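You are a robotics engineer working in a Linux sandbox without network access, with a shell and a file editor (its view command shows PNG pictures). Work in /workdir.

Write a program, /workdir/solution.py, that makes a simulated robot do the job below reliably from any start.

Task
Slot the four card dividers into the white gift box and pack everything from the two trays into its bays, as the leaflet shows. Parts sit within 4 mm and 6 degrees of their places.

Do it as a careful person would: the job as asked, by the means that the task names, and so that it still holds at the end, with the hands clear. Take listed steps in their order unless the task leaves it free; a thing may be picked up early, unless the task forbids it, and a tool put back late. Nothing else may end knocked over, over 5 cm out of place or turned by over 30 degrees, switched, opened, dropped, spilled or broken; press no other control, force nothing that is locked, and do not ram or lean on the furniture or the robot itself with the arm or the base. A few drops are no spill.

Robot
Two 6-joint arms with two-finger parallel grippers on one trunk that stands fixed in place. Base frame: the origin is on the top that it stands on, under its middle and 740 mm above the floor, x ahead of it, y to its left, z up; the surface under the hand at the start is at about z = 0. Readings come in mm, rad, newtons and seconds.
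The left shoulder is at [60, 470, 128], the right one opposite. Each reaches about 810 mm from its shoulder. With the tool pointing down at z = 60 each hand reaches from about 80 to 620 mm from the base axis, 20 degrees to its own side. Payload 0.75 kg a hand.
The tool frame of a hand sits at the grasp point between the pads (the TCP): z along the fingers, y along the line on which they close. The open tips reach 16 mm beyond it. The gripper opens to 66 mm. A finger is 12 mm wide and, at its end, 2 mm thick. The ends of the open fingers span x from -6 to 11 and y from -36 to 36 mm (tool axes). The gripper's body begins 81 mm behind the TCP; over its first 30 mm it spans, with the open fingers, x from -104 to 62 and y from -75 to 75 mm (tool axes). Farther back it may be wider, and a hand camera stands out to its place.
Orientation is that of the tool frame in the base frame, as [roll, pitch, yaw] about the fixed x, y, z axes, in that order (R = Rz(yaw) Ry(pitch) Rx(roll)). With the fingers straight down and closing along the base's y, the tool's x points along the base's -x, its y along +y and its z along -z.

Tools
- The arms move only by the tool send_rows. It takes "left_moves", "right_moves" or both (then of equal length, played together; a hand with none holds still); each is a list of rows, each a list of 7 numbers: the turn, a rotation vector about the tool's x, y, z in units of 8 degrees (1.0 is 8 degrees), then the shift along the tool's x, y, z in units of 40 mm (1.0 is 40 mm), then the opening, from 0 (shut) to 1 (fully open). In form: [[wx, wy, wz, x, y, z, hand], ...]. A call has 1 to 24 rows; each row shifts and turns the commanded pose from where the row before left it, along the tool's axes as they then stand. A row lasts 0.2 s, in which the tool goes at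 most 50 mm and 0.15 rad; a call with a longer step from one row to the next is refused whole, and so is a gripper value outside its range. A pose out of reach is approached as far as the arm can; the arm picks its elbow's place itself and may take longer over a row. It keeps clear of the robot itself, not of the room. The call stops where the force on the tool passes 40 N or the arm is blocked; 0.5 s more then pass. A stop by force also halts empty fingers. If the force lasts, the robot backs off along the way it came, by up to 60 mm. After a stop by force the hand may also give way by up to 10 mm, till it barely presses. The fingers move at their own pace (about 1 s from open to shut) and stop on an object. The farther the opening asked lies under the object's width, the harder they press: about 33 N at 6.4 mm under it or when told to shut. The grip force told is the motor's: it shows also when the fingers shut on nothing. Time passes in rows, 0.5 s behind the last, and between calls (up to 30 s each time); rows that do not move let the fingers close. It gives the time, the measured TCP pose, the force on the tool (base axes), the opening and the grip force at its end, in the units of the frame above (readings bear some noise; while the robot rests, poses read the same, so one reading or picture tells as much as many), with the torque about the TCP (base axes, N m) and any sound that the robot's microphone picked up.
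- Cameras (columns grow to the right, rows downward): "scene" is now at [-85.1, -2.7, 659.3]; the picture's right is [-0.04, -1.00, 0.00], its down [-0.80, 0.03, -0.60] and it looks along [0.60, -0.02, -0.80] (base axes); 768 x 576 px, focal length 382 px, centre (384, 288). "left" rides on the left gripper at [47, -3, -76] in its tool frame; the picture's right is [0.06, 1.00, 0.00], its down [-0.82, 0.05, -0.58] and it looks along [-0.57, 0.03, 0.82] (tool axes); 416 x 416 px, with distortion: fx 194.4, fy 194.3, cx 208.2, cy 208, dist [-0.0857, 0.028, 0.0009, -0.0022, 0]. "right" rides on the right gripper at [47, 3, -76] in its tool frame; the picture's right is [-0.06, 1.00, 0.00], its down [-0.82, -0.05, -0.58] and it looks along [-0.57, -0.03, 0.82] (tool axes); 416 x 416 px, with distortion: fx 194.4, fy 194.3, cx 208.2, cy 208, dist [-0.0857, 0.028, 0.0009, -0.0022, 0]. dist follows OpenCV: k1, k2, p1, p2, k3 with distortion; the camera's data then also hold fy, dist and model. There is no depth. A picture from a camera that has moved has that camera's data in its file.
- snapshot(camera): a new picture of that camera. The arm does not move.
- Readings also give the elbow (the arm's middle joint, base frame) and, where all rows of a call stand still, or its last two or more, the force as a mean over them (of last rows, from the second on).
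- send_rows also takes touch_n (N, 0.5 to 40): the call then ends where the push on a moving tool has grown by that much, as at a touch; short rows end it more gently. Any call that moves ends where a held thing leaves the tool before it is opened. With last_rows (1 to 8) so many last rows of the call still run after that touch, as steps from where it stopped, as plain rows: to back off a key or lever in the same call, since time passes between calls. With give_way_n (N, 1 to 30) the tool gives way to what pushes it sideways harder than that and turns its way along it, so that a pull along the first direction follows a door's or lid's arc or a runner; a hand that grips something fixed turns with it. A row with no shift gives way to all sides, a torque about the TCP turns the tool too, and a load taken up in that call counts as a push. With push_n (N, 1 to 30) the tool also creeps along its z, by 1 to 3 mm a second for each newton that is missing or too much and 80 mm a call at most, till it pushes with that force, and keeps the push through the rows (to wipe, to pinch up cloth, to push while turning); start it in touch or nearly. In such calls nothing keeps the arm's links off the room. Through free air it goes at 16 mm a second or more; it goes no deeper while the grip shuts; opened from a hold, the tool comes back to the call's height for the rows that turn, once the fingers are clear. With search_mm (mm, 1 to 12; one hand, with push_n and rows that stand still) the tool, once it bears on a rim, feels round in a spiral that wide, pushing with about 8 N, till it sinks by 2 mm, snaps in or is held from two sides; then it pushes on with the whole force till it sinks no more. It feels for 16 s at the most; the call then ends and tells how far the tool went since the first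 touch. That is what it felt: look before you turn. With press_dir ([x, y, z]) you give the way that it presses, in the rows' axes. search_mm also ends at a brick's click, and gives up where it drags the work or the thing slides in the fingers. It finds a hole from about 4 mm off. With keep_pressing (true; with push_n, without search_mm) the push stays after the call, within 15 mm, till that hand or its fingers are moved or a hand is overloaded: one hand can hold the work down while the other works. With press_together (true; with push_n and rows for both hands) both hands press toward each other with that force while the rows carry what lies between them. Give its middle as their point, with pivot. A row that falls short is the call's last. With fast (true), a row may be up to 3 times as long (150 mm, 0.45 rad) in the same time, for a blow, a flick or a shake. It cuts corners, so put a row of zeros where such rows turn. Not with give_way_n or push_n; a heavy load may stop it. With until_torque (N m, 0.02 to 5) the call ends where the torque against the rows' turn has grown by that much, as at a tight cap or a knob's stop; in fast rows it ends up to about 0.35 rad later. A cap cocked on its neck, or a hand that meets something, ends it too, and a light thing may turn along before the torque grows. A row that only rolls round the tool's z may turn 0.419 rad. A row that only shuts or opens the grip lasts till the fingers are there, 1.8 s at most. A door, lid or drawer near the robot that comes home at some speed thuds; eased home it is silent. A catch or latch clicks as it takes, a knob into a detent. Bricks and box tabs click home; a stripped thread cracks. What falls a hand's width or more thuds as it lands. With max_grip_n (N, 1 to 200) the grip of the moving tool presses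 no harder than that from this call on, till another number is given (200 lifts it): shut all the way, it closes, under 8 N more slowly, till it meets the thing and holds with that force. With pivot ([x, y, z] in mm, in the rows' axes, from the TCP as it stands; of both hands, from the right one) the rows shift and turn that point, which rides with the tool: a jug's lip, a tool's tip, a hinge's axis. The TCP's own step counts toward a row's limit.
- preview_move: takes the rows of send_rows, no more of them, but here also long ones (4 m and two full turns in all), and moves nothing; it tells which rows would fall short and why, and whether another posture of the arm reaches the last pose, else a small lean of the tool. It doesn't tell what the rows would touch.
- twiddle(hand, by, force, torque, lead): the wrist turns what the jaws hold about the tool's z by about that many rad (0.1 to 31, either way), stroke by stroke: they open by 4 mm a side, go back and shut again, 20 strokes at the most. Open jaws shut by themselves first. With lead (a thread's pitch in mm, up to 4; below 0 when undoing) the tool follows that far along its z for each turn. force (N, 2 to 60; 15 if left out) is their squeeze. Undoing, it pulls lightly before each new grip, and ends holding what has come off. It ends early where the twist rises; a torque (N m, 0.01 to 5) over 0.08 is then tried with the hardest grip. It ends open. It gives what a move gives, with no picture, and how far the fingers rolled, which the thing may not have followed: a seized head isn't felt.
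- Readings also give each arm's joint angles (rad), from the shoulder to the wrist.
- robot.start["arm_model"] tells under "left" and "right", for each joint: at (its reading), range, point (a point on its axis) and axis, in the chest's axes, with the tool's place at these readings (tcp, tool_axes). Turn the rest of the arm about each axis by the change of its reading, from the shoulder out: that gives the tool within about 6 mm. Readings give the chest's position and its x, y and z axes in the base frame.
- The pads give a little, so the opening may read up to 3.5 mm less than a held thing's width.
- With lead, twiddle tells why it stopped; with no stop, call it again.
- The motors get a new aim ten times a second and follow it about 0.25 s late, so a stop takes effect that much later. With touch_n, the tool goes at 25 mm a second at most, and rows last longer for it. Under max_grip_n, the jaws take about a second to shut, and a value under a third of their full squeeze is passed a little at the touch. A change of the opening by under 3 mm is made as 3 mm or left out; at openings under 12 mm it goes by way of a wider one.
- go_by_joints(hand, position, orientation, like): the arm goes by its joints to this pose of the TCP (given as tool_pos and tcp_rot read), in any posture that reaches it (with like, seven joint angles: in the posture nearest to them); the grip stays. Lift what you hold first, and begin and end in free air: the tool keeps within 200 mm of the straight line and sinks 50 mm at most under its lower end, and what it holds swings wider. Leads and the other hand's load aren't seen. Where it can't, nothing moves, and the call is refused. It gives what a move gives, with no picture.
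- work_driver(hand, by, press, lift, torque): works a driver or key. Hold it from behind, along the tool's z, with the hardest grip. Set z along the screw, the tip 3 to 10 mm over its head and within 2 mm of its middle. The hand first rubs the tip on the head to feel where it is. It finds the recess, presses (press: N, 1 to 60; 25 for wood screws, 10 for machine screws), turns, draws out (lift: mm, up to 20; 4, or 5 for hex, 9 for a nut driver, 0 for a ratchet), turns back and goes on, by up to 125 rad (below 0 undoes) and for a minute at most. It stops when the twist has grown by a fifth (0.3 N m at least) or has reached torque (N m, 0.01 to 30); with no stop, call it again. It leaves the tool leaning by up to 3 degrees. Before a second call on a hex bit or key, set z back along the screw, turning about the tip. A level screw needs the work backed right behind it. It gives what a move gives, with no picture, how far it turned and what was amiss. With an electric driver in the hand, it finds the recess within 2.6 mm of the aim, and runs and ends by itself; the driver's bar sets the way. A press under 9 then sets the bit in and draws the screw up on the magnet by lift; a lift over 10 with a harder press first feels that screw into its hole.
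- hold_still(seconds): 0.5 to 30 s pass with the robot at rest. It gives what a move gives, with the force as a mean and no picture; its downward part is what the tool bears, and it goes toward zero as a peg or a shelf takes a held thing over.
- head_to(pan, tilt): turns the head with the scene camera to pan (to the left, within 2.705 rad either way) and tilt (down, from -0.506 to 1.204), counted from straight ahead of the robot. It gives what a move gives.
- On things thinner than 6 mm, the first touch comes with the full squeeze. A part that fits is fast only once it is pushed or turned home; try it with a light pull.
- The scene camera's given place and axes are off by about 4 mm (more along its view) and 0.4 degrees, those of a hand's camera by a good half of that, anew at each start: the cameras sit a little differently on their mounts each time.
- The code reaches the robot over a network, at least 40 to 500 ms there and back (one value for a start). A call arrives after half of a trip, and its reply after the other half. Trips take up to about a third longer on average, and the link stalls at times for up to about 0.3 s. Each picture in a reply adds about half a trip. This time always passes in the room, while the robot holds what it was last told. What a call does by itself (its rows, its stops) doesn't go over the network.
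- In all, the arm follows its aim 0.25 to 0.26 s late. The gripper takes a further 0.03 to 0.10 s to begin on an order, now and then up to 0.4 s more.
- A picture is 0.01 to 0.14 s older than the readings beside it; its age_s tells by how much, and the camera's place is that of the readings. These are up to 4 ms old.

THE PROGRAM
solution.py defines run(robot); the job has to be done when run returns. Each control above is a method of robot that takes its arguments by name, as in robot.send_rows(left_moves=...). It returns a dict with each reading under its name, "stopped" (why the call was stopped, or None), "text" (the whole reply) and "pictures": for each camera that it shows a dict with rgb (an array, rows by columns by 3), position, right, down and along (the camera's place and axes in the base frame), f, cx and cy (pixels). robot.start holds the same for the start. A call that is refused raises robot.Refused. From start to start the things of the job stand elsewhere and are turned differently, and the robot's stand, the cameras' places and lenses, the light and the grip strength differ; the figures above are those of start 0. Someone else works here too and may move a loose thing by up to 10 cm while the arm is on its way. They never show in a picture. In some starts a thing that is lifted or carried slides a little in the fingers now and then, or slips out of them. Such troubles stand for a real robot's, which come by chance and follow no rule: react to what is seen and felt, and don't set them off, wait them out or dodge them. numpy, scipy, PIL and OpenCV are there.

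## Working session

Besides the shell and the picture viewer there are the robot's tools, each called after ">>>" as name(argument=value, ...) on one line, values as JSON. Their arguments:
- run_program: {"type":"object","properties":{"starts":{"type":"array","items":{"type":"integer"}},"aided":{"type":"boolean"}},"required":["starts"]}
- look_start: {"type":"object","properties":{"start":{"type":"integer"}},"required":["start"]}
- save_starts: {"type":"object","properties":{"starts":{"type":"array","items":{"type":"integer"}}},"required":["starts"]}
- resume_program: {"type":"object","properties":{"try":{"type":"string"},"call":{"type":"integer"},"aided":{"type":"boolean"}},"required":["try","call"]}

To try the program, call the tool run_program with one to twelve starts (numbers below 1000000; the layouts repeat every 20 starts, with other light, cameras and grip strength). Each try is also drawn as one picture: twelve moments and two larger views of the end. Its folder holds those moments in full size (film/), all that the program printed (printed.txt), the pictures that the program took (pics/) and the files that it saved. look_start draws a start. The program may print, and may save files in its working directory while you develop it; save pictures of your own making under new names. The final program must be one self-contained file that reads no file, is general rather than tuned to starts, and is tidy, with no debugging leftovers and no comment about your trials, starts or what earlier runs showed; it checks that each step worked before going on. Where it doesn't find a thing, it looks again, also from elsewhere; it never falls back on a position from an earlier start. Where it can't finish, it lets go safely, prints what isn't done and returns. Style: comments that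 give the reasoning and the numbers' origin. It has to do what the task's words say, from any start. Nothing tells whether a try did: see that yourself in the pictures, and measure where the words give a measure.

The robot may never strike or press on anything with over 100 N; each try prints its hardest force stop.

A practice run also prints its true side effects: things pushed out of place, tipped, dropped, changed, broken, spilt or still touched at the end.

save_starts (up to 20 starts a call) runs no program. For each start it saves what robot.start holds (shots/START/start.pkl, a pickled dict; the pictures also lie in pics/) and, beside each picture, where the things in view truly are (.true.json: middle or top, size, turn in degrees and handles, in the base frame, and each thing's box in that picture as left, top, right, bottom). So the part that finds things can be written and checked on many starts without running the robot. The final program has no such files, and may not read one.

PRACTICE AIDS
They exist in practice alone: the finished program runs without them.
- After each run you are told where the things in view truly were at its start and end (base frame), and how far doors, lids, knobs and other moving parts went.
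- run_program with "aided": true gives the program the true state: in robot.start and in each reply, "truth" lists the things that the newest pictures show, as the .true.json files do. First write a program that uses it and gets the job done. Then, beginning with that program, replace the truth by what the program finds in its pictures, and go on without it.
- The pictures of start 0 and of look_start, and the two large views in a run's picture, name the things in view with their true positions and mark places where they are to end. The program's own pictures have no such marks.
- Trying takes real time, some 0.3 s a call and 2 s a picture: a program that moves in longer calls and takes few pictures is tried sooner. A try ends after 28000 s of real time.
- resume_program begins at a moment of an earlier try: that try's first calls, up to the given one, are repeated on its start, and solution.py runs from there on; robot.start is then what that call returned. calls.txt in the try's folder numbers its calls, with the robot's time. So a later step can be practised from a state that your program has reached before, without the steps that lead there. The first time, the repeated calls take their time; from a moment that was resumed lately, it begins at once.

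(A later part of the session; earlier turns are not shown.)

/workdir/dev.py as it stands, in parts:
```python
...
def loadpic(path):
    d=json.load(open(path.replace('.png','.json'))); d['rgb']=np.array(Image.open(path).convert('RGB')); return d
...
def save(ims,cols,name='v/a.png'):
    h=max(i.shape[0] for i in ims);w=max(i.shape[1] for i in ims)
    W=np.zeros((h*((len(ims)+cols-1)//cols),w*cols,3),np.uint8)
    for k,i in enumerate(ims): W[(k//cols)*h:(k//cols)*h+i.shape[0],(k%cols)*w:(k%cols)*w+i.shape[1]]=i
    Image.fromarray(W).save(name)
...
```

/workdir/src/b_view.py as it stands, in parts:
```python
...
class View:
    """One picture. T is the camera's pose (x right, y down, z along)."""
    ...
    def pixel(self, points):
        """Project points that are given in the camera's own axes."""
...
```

View /workdir/v/a.png

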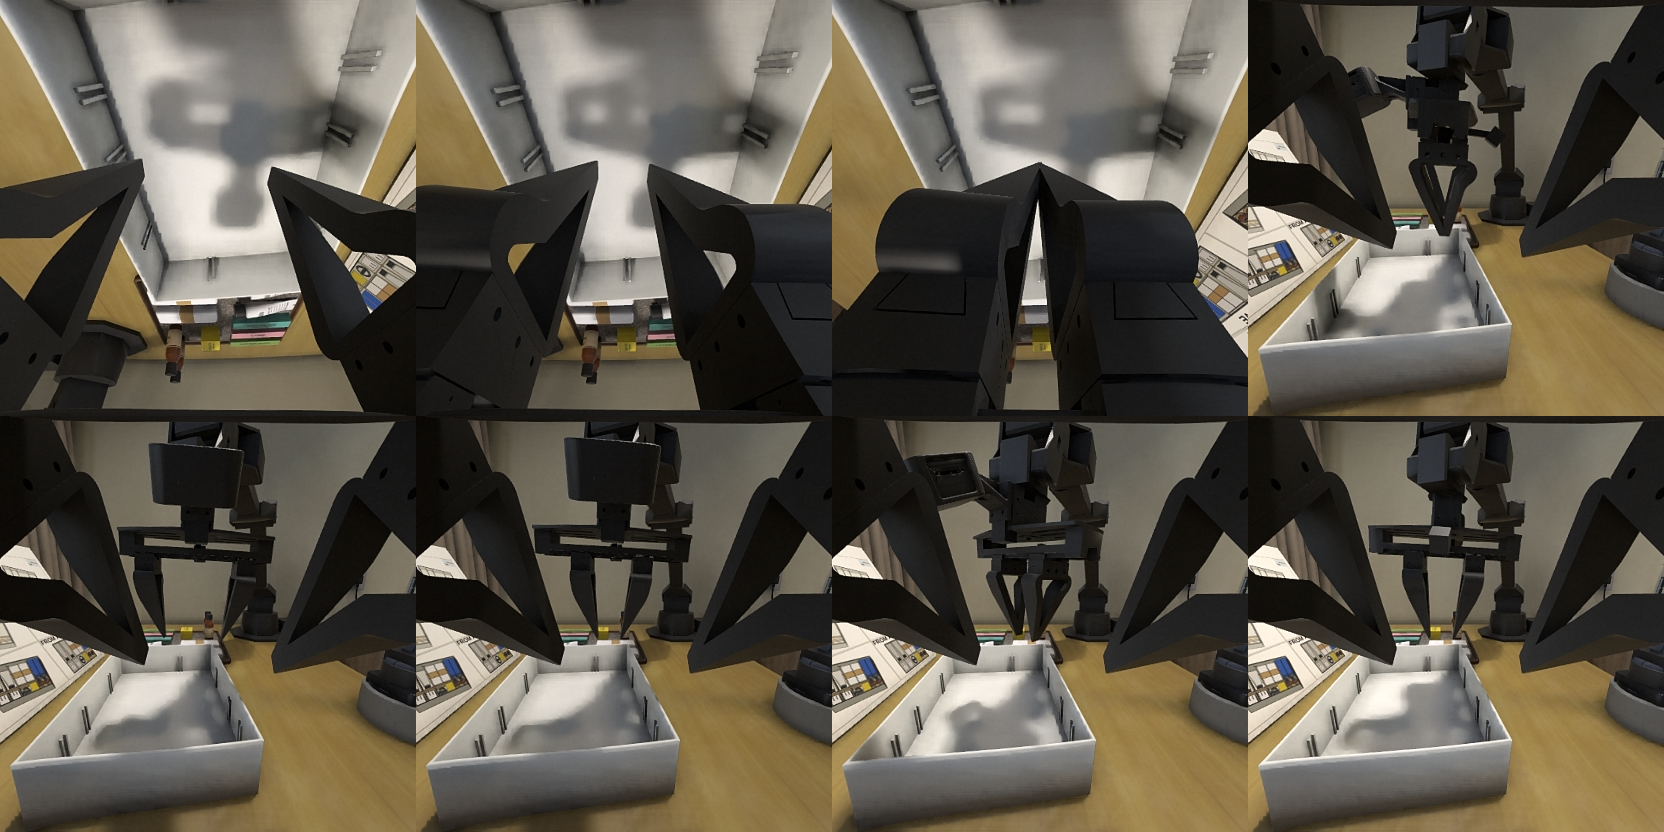

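View /workdir/v/b.png

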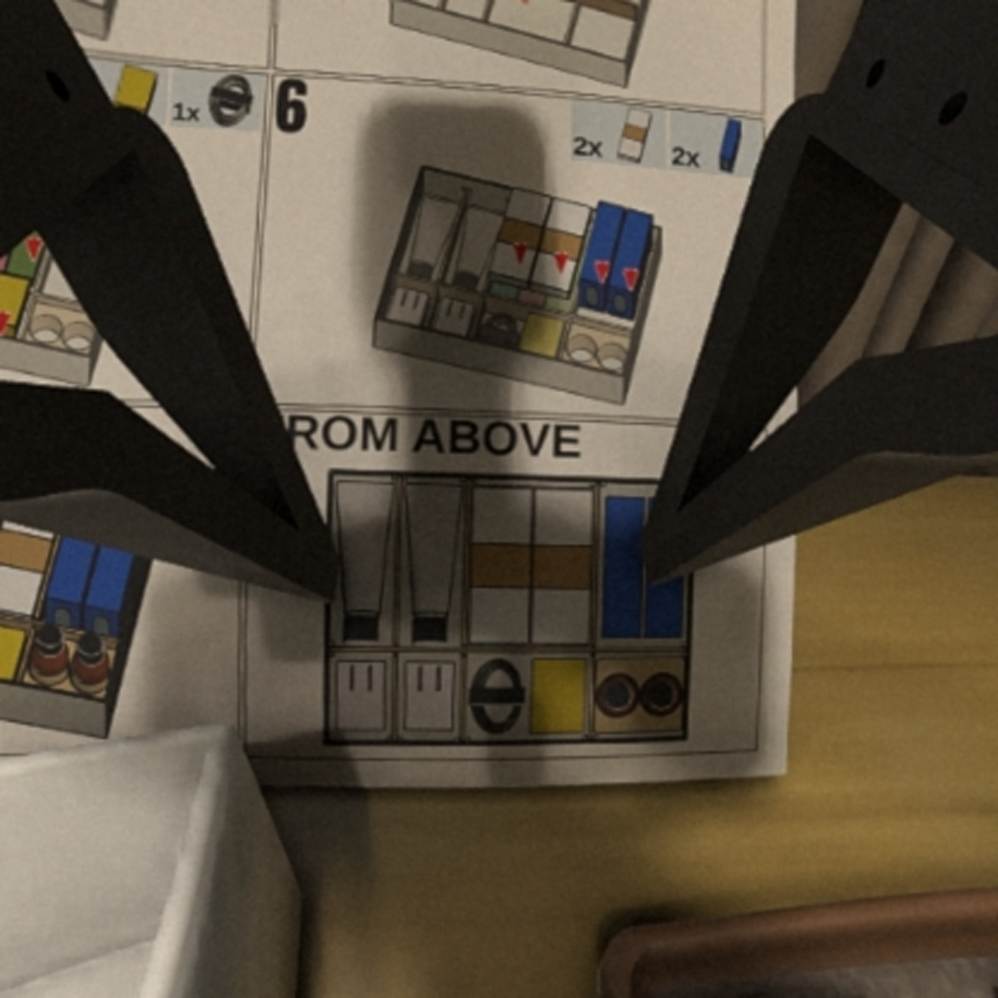

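```bash
cd /workdir; cat > t5.py <<'E'
from dev import *
ims=[]
for n in ('005_right','007_right','009_right','013_right','015_right','017_right'):
    v=View(loadpic(f'runs/004_start0/pics/{n}.png')); ims.append(v.rgb[::-1,::-1])
save(ims,3)
E
rm v/a.png; python t5.py
```

```text
(no output)
```

View /workdir/v/a.png

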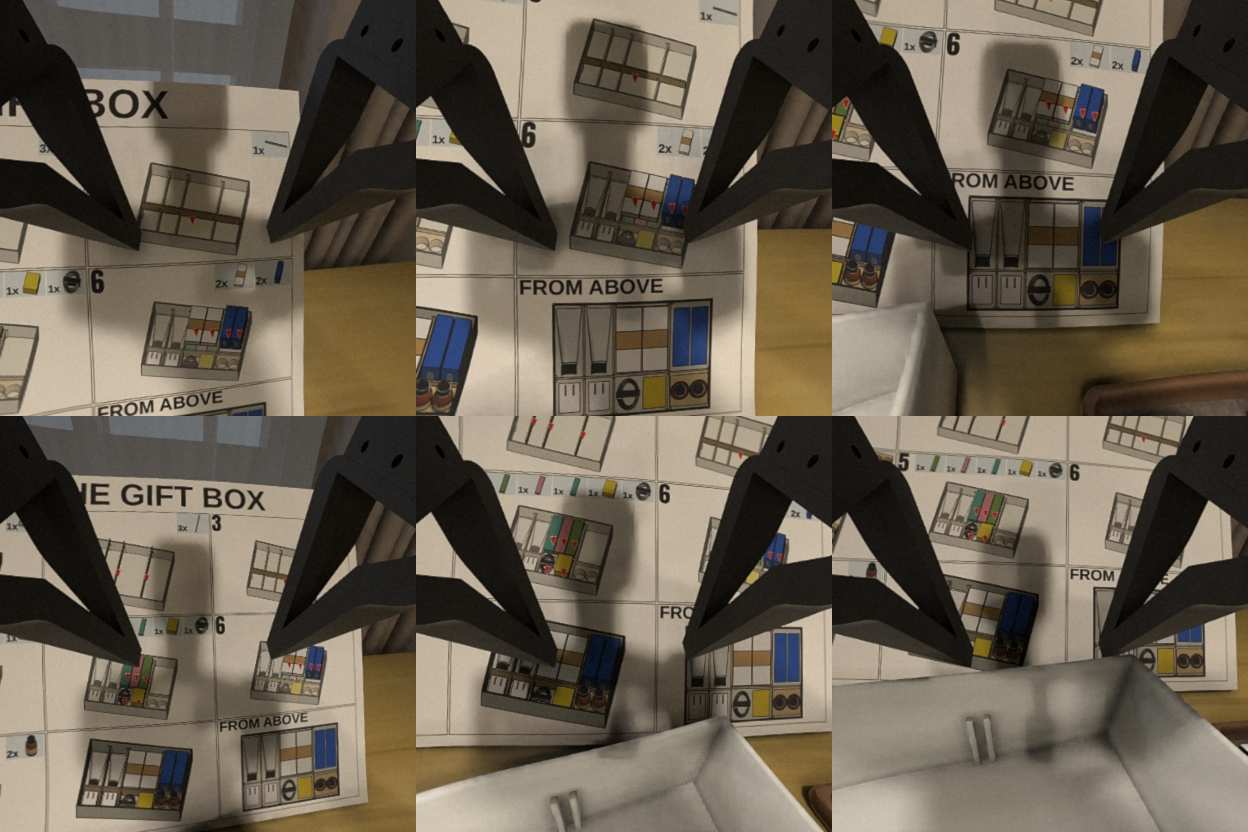

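```bash
cd /workdir; cat > t5.py <<'E'
from dev import *
from scipy.optimize import minimize
ims=[]
for n,c in (('007_right',[(137.5,304),(296,298.5),(292,412),(137,417)]),('009_right',[(137.5,196.5),(290.5,201),(286.5,309),(135.5,310)])):
    v=View(loadpic(f'runs/004_start0/pics/{n}.png'))
    c=415-np.array(c,float)
    K=np.array([[v.f[0],0,v.centre[0]],[0,v.f[1],v.centre[1]],[0,0,1]])
    und=cv2.undistortPoints(c[:,None],K,v.dist)[:,0]
    B=np.array([(95,129.5),(95,-129.5),(-95,-129.5),(-95,129.5)])
    H=cv2.getPerspectiveTransform(B.astype(np.float32),und.astype(np.float32))
    res=0.3
    xs=np.arange(105,-105,-res)-res/2; ys=np.arange(140,-140,-res)-res/2
    X,Y=np.meshgrid(xs,ys,indexing='ij'); P=np.stack([X,Y,X*0+1],-1)@H.T; P=P/P[...,2:]*100
    im=cv2.remap(v.rgb,v.pixel(P).astype(np.float32),None,cv2.INTER_CUBIC); im=np.clip(im*1.7,0,255).astype(np.uint8)
    for x in range(-100,101,10):
        for y in range(-130,131,10):
            r,cc=int(round((105-x)/res)),int(round((140-y)/res)); im[r-1:r+1,cc-1:cc+1]=(255,0,0) if x%50 or y%50 else (0,0,255)
    for x in range(-100,101,20): cv2.putText(im,str(x),(0,int((105-x)/res)+4),0,0.4,(0,0,255),1)
    for y in range(-120,121,20): cv2.putText(im,str(y),(int((140-y)/res)-12,12),0,0.4,(0,0,255),1)
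    ims.append(im)
save(ims,2)
E
rm v/a.png; python t5.py
```

```text
(no output)
```

View /workdir/v/a.png

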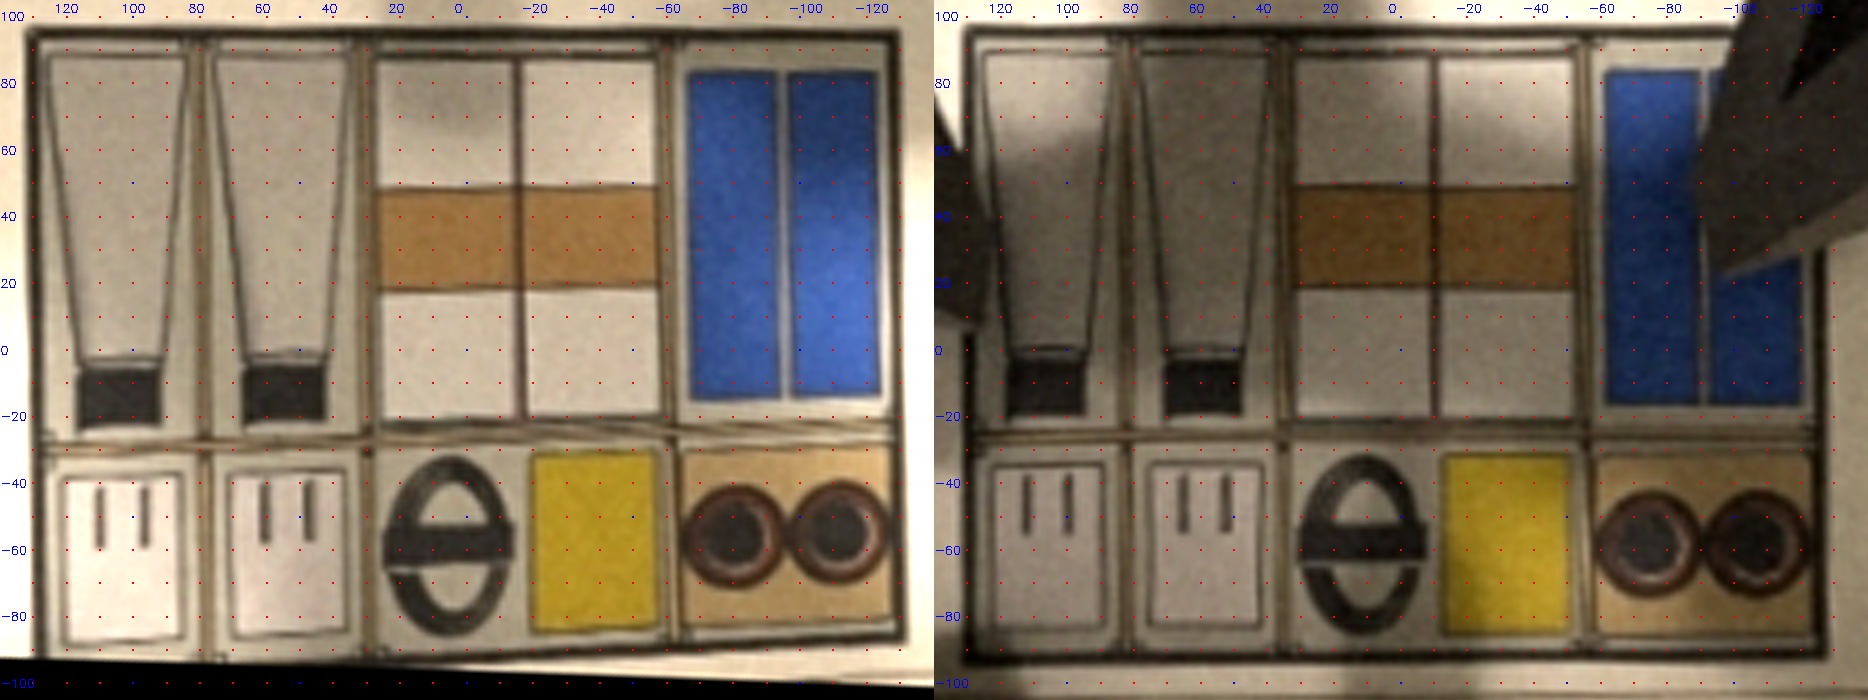

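```bash
cd /workdir; cat > t4.py <<'E'
from dev import *
P=pickle.load(open('runs/008_start7/pics.pkl','rb'))
f=[p for p in P if p['tag']=='snap' and p['side']=='left']
save([f[i]['pic']['rgb'][::-1,::-1] for i in range(16)],4)
for t in json.load(open(glob.glob('shots/7/pics/*scene*.true.json')[0]))['things']: print(t['name'],t['centre'],t['size'],t['yaw'],t['tilt'])
E
rm v/a.png; python t4.py
```

```text
white gift box [340.0, -36.0, 31.0] [259.0, 190.0, 62.0] -85.0 0
short divider [436.0, 261.0, 22.0] [183.0, 3.0, 36.0] -89.0 0
short divider [404.0, 261.0, 22.0] [183.0, 3.0, 36.0] -89.0 0
short divider [372.0, 260.0, 22.0] [183.0, 3.0, 36.0] -89.0 0
long divider [468.0, 262.0, 22.0] [252.0, 3.0, 36.0] -89.0 2
bottle insert [255.0, 170.0, 19.0] [66.0, 54.0, 30.0] -89.0 0
gift bottle [250.0, -387.0, 46.0] [29.0, 29.0, 84.0] -89.0 0
gift bottle [251.0, -447.0, 46.0] [29.0, 29.0, 84.0] -89.0 0
spare battery [278.0, 367.0, 36.0] [28.0, 100.0, 64.0] -89.0 0
travel charger [316.0, 251.0, 16.0] [33.0, 48.0, 24.0] -89.0 0
cream gift tube [419.0, -233.0, 18.0] [39.0, 112.0, 28.0] -89.0 2
spare battery [279.0, 309.0, 36.0] [28.0, 100.0, 64.0] -89.0 0
travel charger [252.0, 250.0, 16.0] [33.0, 48.0, 24.0] -89.0 0
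cream gift tube [420.0, -297.0, 18.0] [39.0, 112.0, 28.0] -89.0 2
coiled cable [321.0, 171.0, 13.0] [38.0, 54.0, 18.0] 1.0 0
tea carton [322.0, -417.0, 19.0] [38.0, 54.0, 30.0] 1.0 0
```

View /workdir/v/a.png

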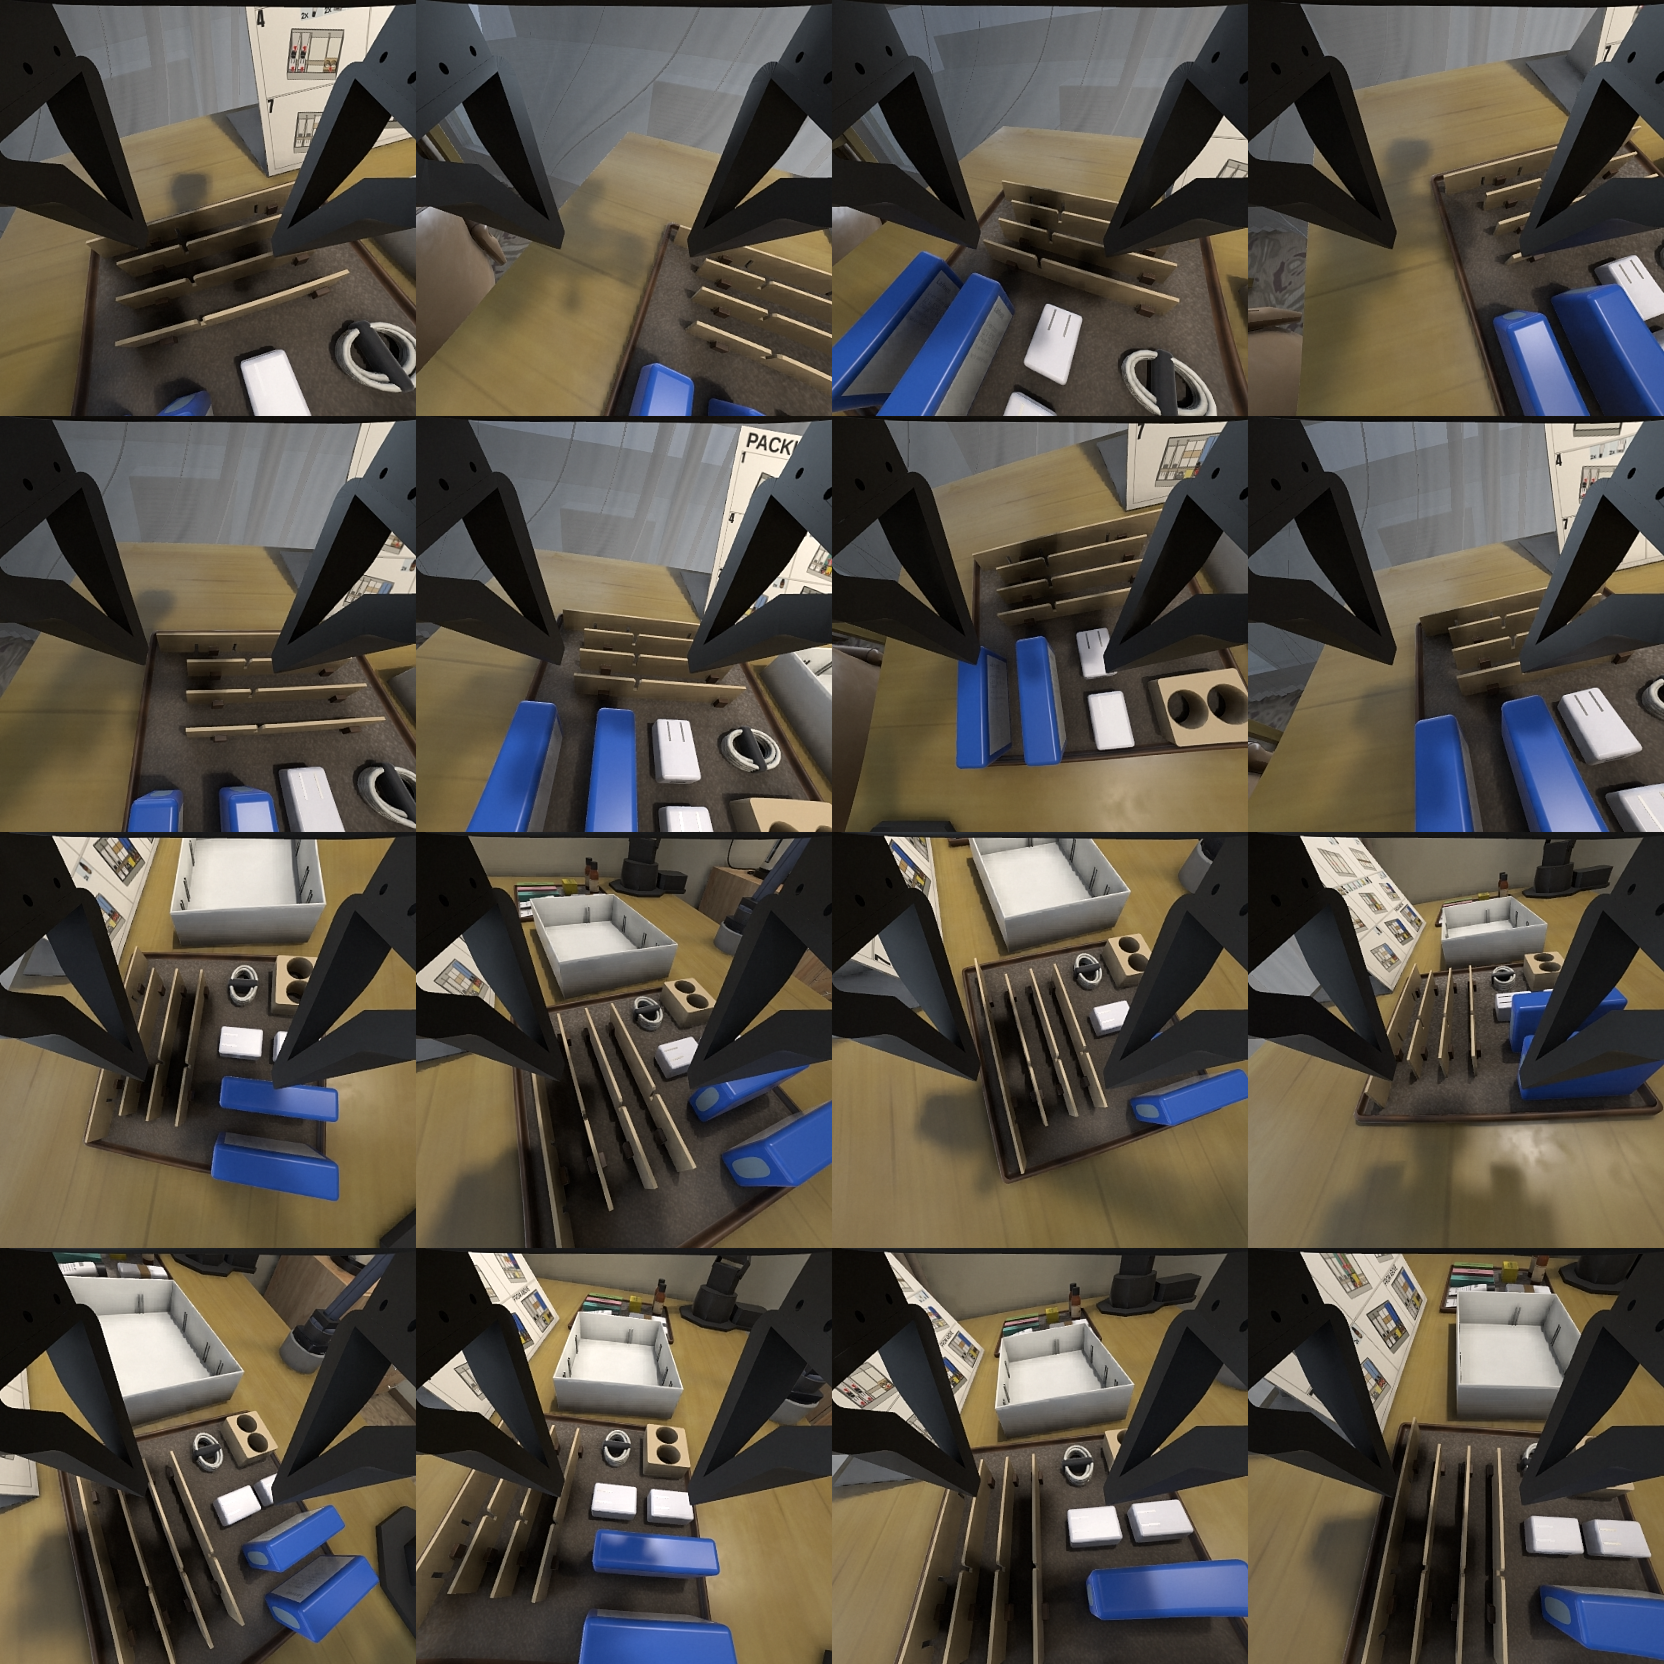

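```bash
cd /workdir; cat > t4.py <<'E'
from dev import *
P=pickle.load(open('runs/008_start7/pics.pkl','rb'))
f=[p for p in P if p['tag']=='snap' and p['side']=='right']
sc=[p for p in P if p['tag']=='scene'][0]['pic']['rgb']
save([f[i]['pic']['rgb'][::-1,::-1] for i in (0,1,2,4,5,8,9,10,12,14,17,22)],4)
save([cv2.resize(sc[230:400,130:660],None,fx=3,fy=3,interpolation=cv2.INTER_CUBIC)],1,'v/b.png')
E
rm v/a.png v/b.png; python t4.py
```

```text
(no output)
```

View /workdir/v/a.png

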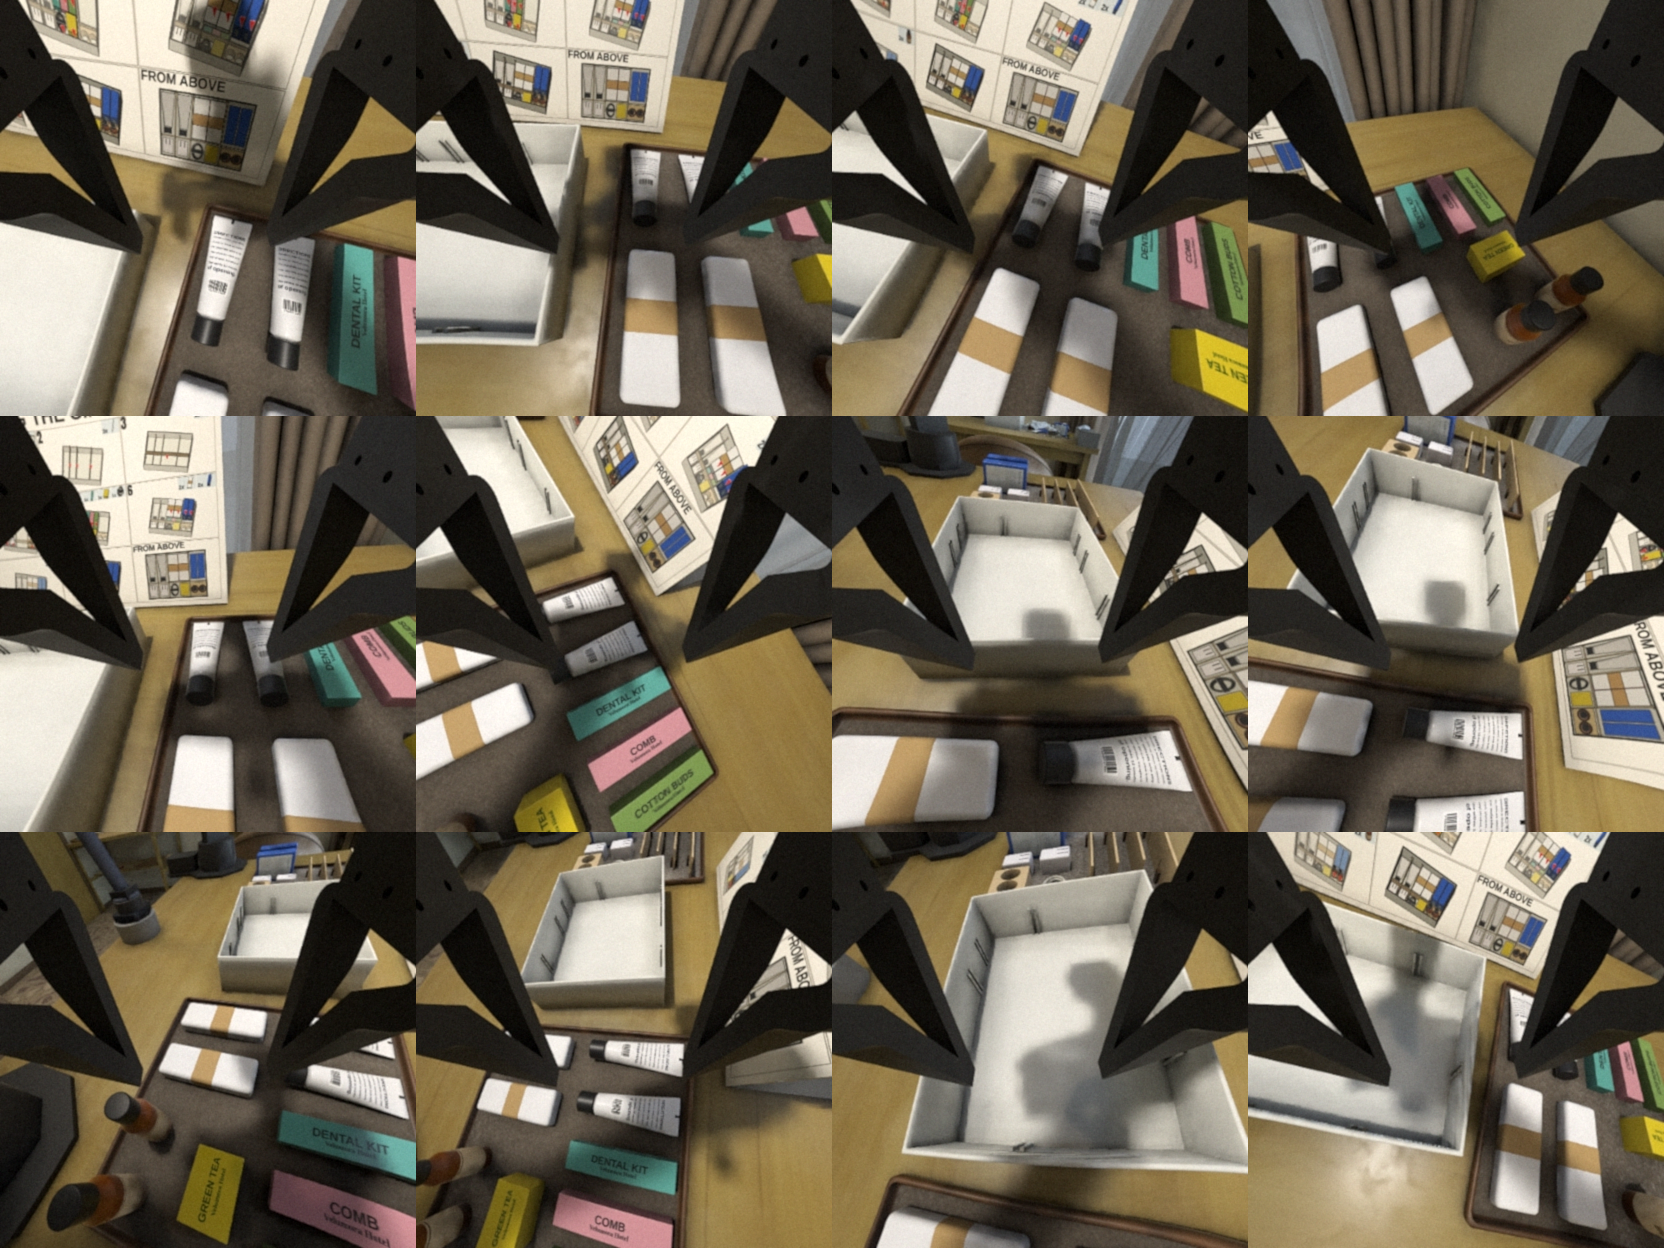

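View /workdir/v/b.png

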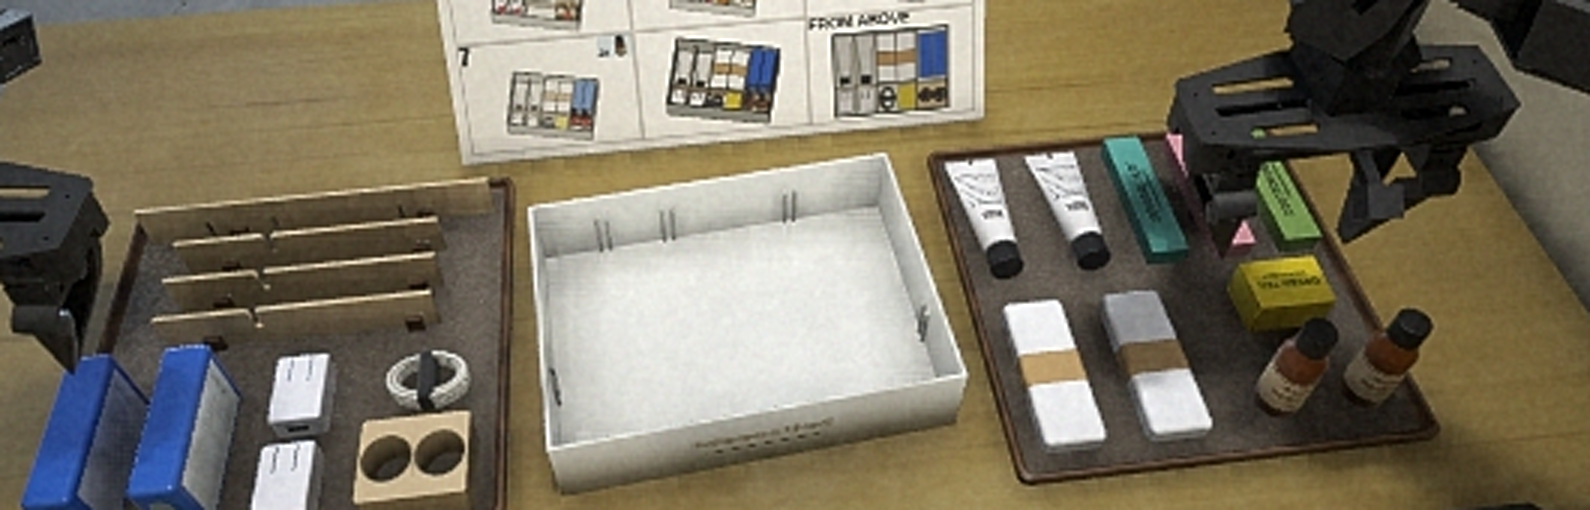

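```bash
cd /workdir; cat > t4.py <<'E'
from dev import *
P=pickle.load(open('runs/008_start7/pics.pkl','rb'))
sc=[p for p in P if p['tag']=='scene'][0]['pic']['rgb']
up=lambda a,k:cv2.resize(np.clip(a*1.4,0,255).astype(np.uint8),None,fx=k,fy=k,interpolation=cv2.INTER_CUBIC)
a=np.array(Image.open('runs/004_start0/pics/009_right.png'))[::-1,::-1]
b=np.array(Image.open('runs/004_start0/pics/015_right.png'))[::-1,::-1]
c=np.array(Image.open('shots/3/pics/000_scene.png'))
f=[p for p in P if p['tag']=='snap' and p['side']=='left']
save([up(sc[330:430,120:220],4),up(c[290:390,110:210],4),up(a[70:170,190:290],4),up(b[205:305,125:225],4),up(f[9]['pic']['rgb'][::-1,::-1][210:410,216:416],2),up(f[6]['pic']['rgb'][::-1,::-1][190:390,100:300],2)],3)
E
rm v/a.png v/b.png; python t4.py; ls shots/3/pics
```

```text
000_left.json
000_left.png
000_left.true.json
000_right.json
000_right.png
000_right.true.json
000_scene.json
000_scene.png
000_scene.true.json
```

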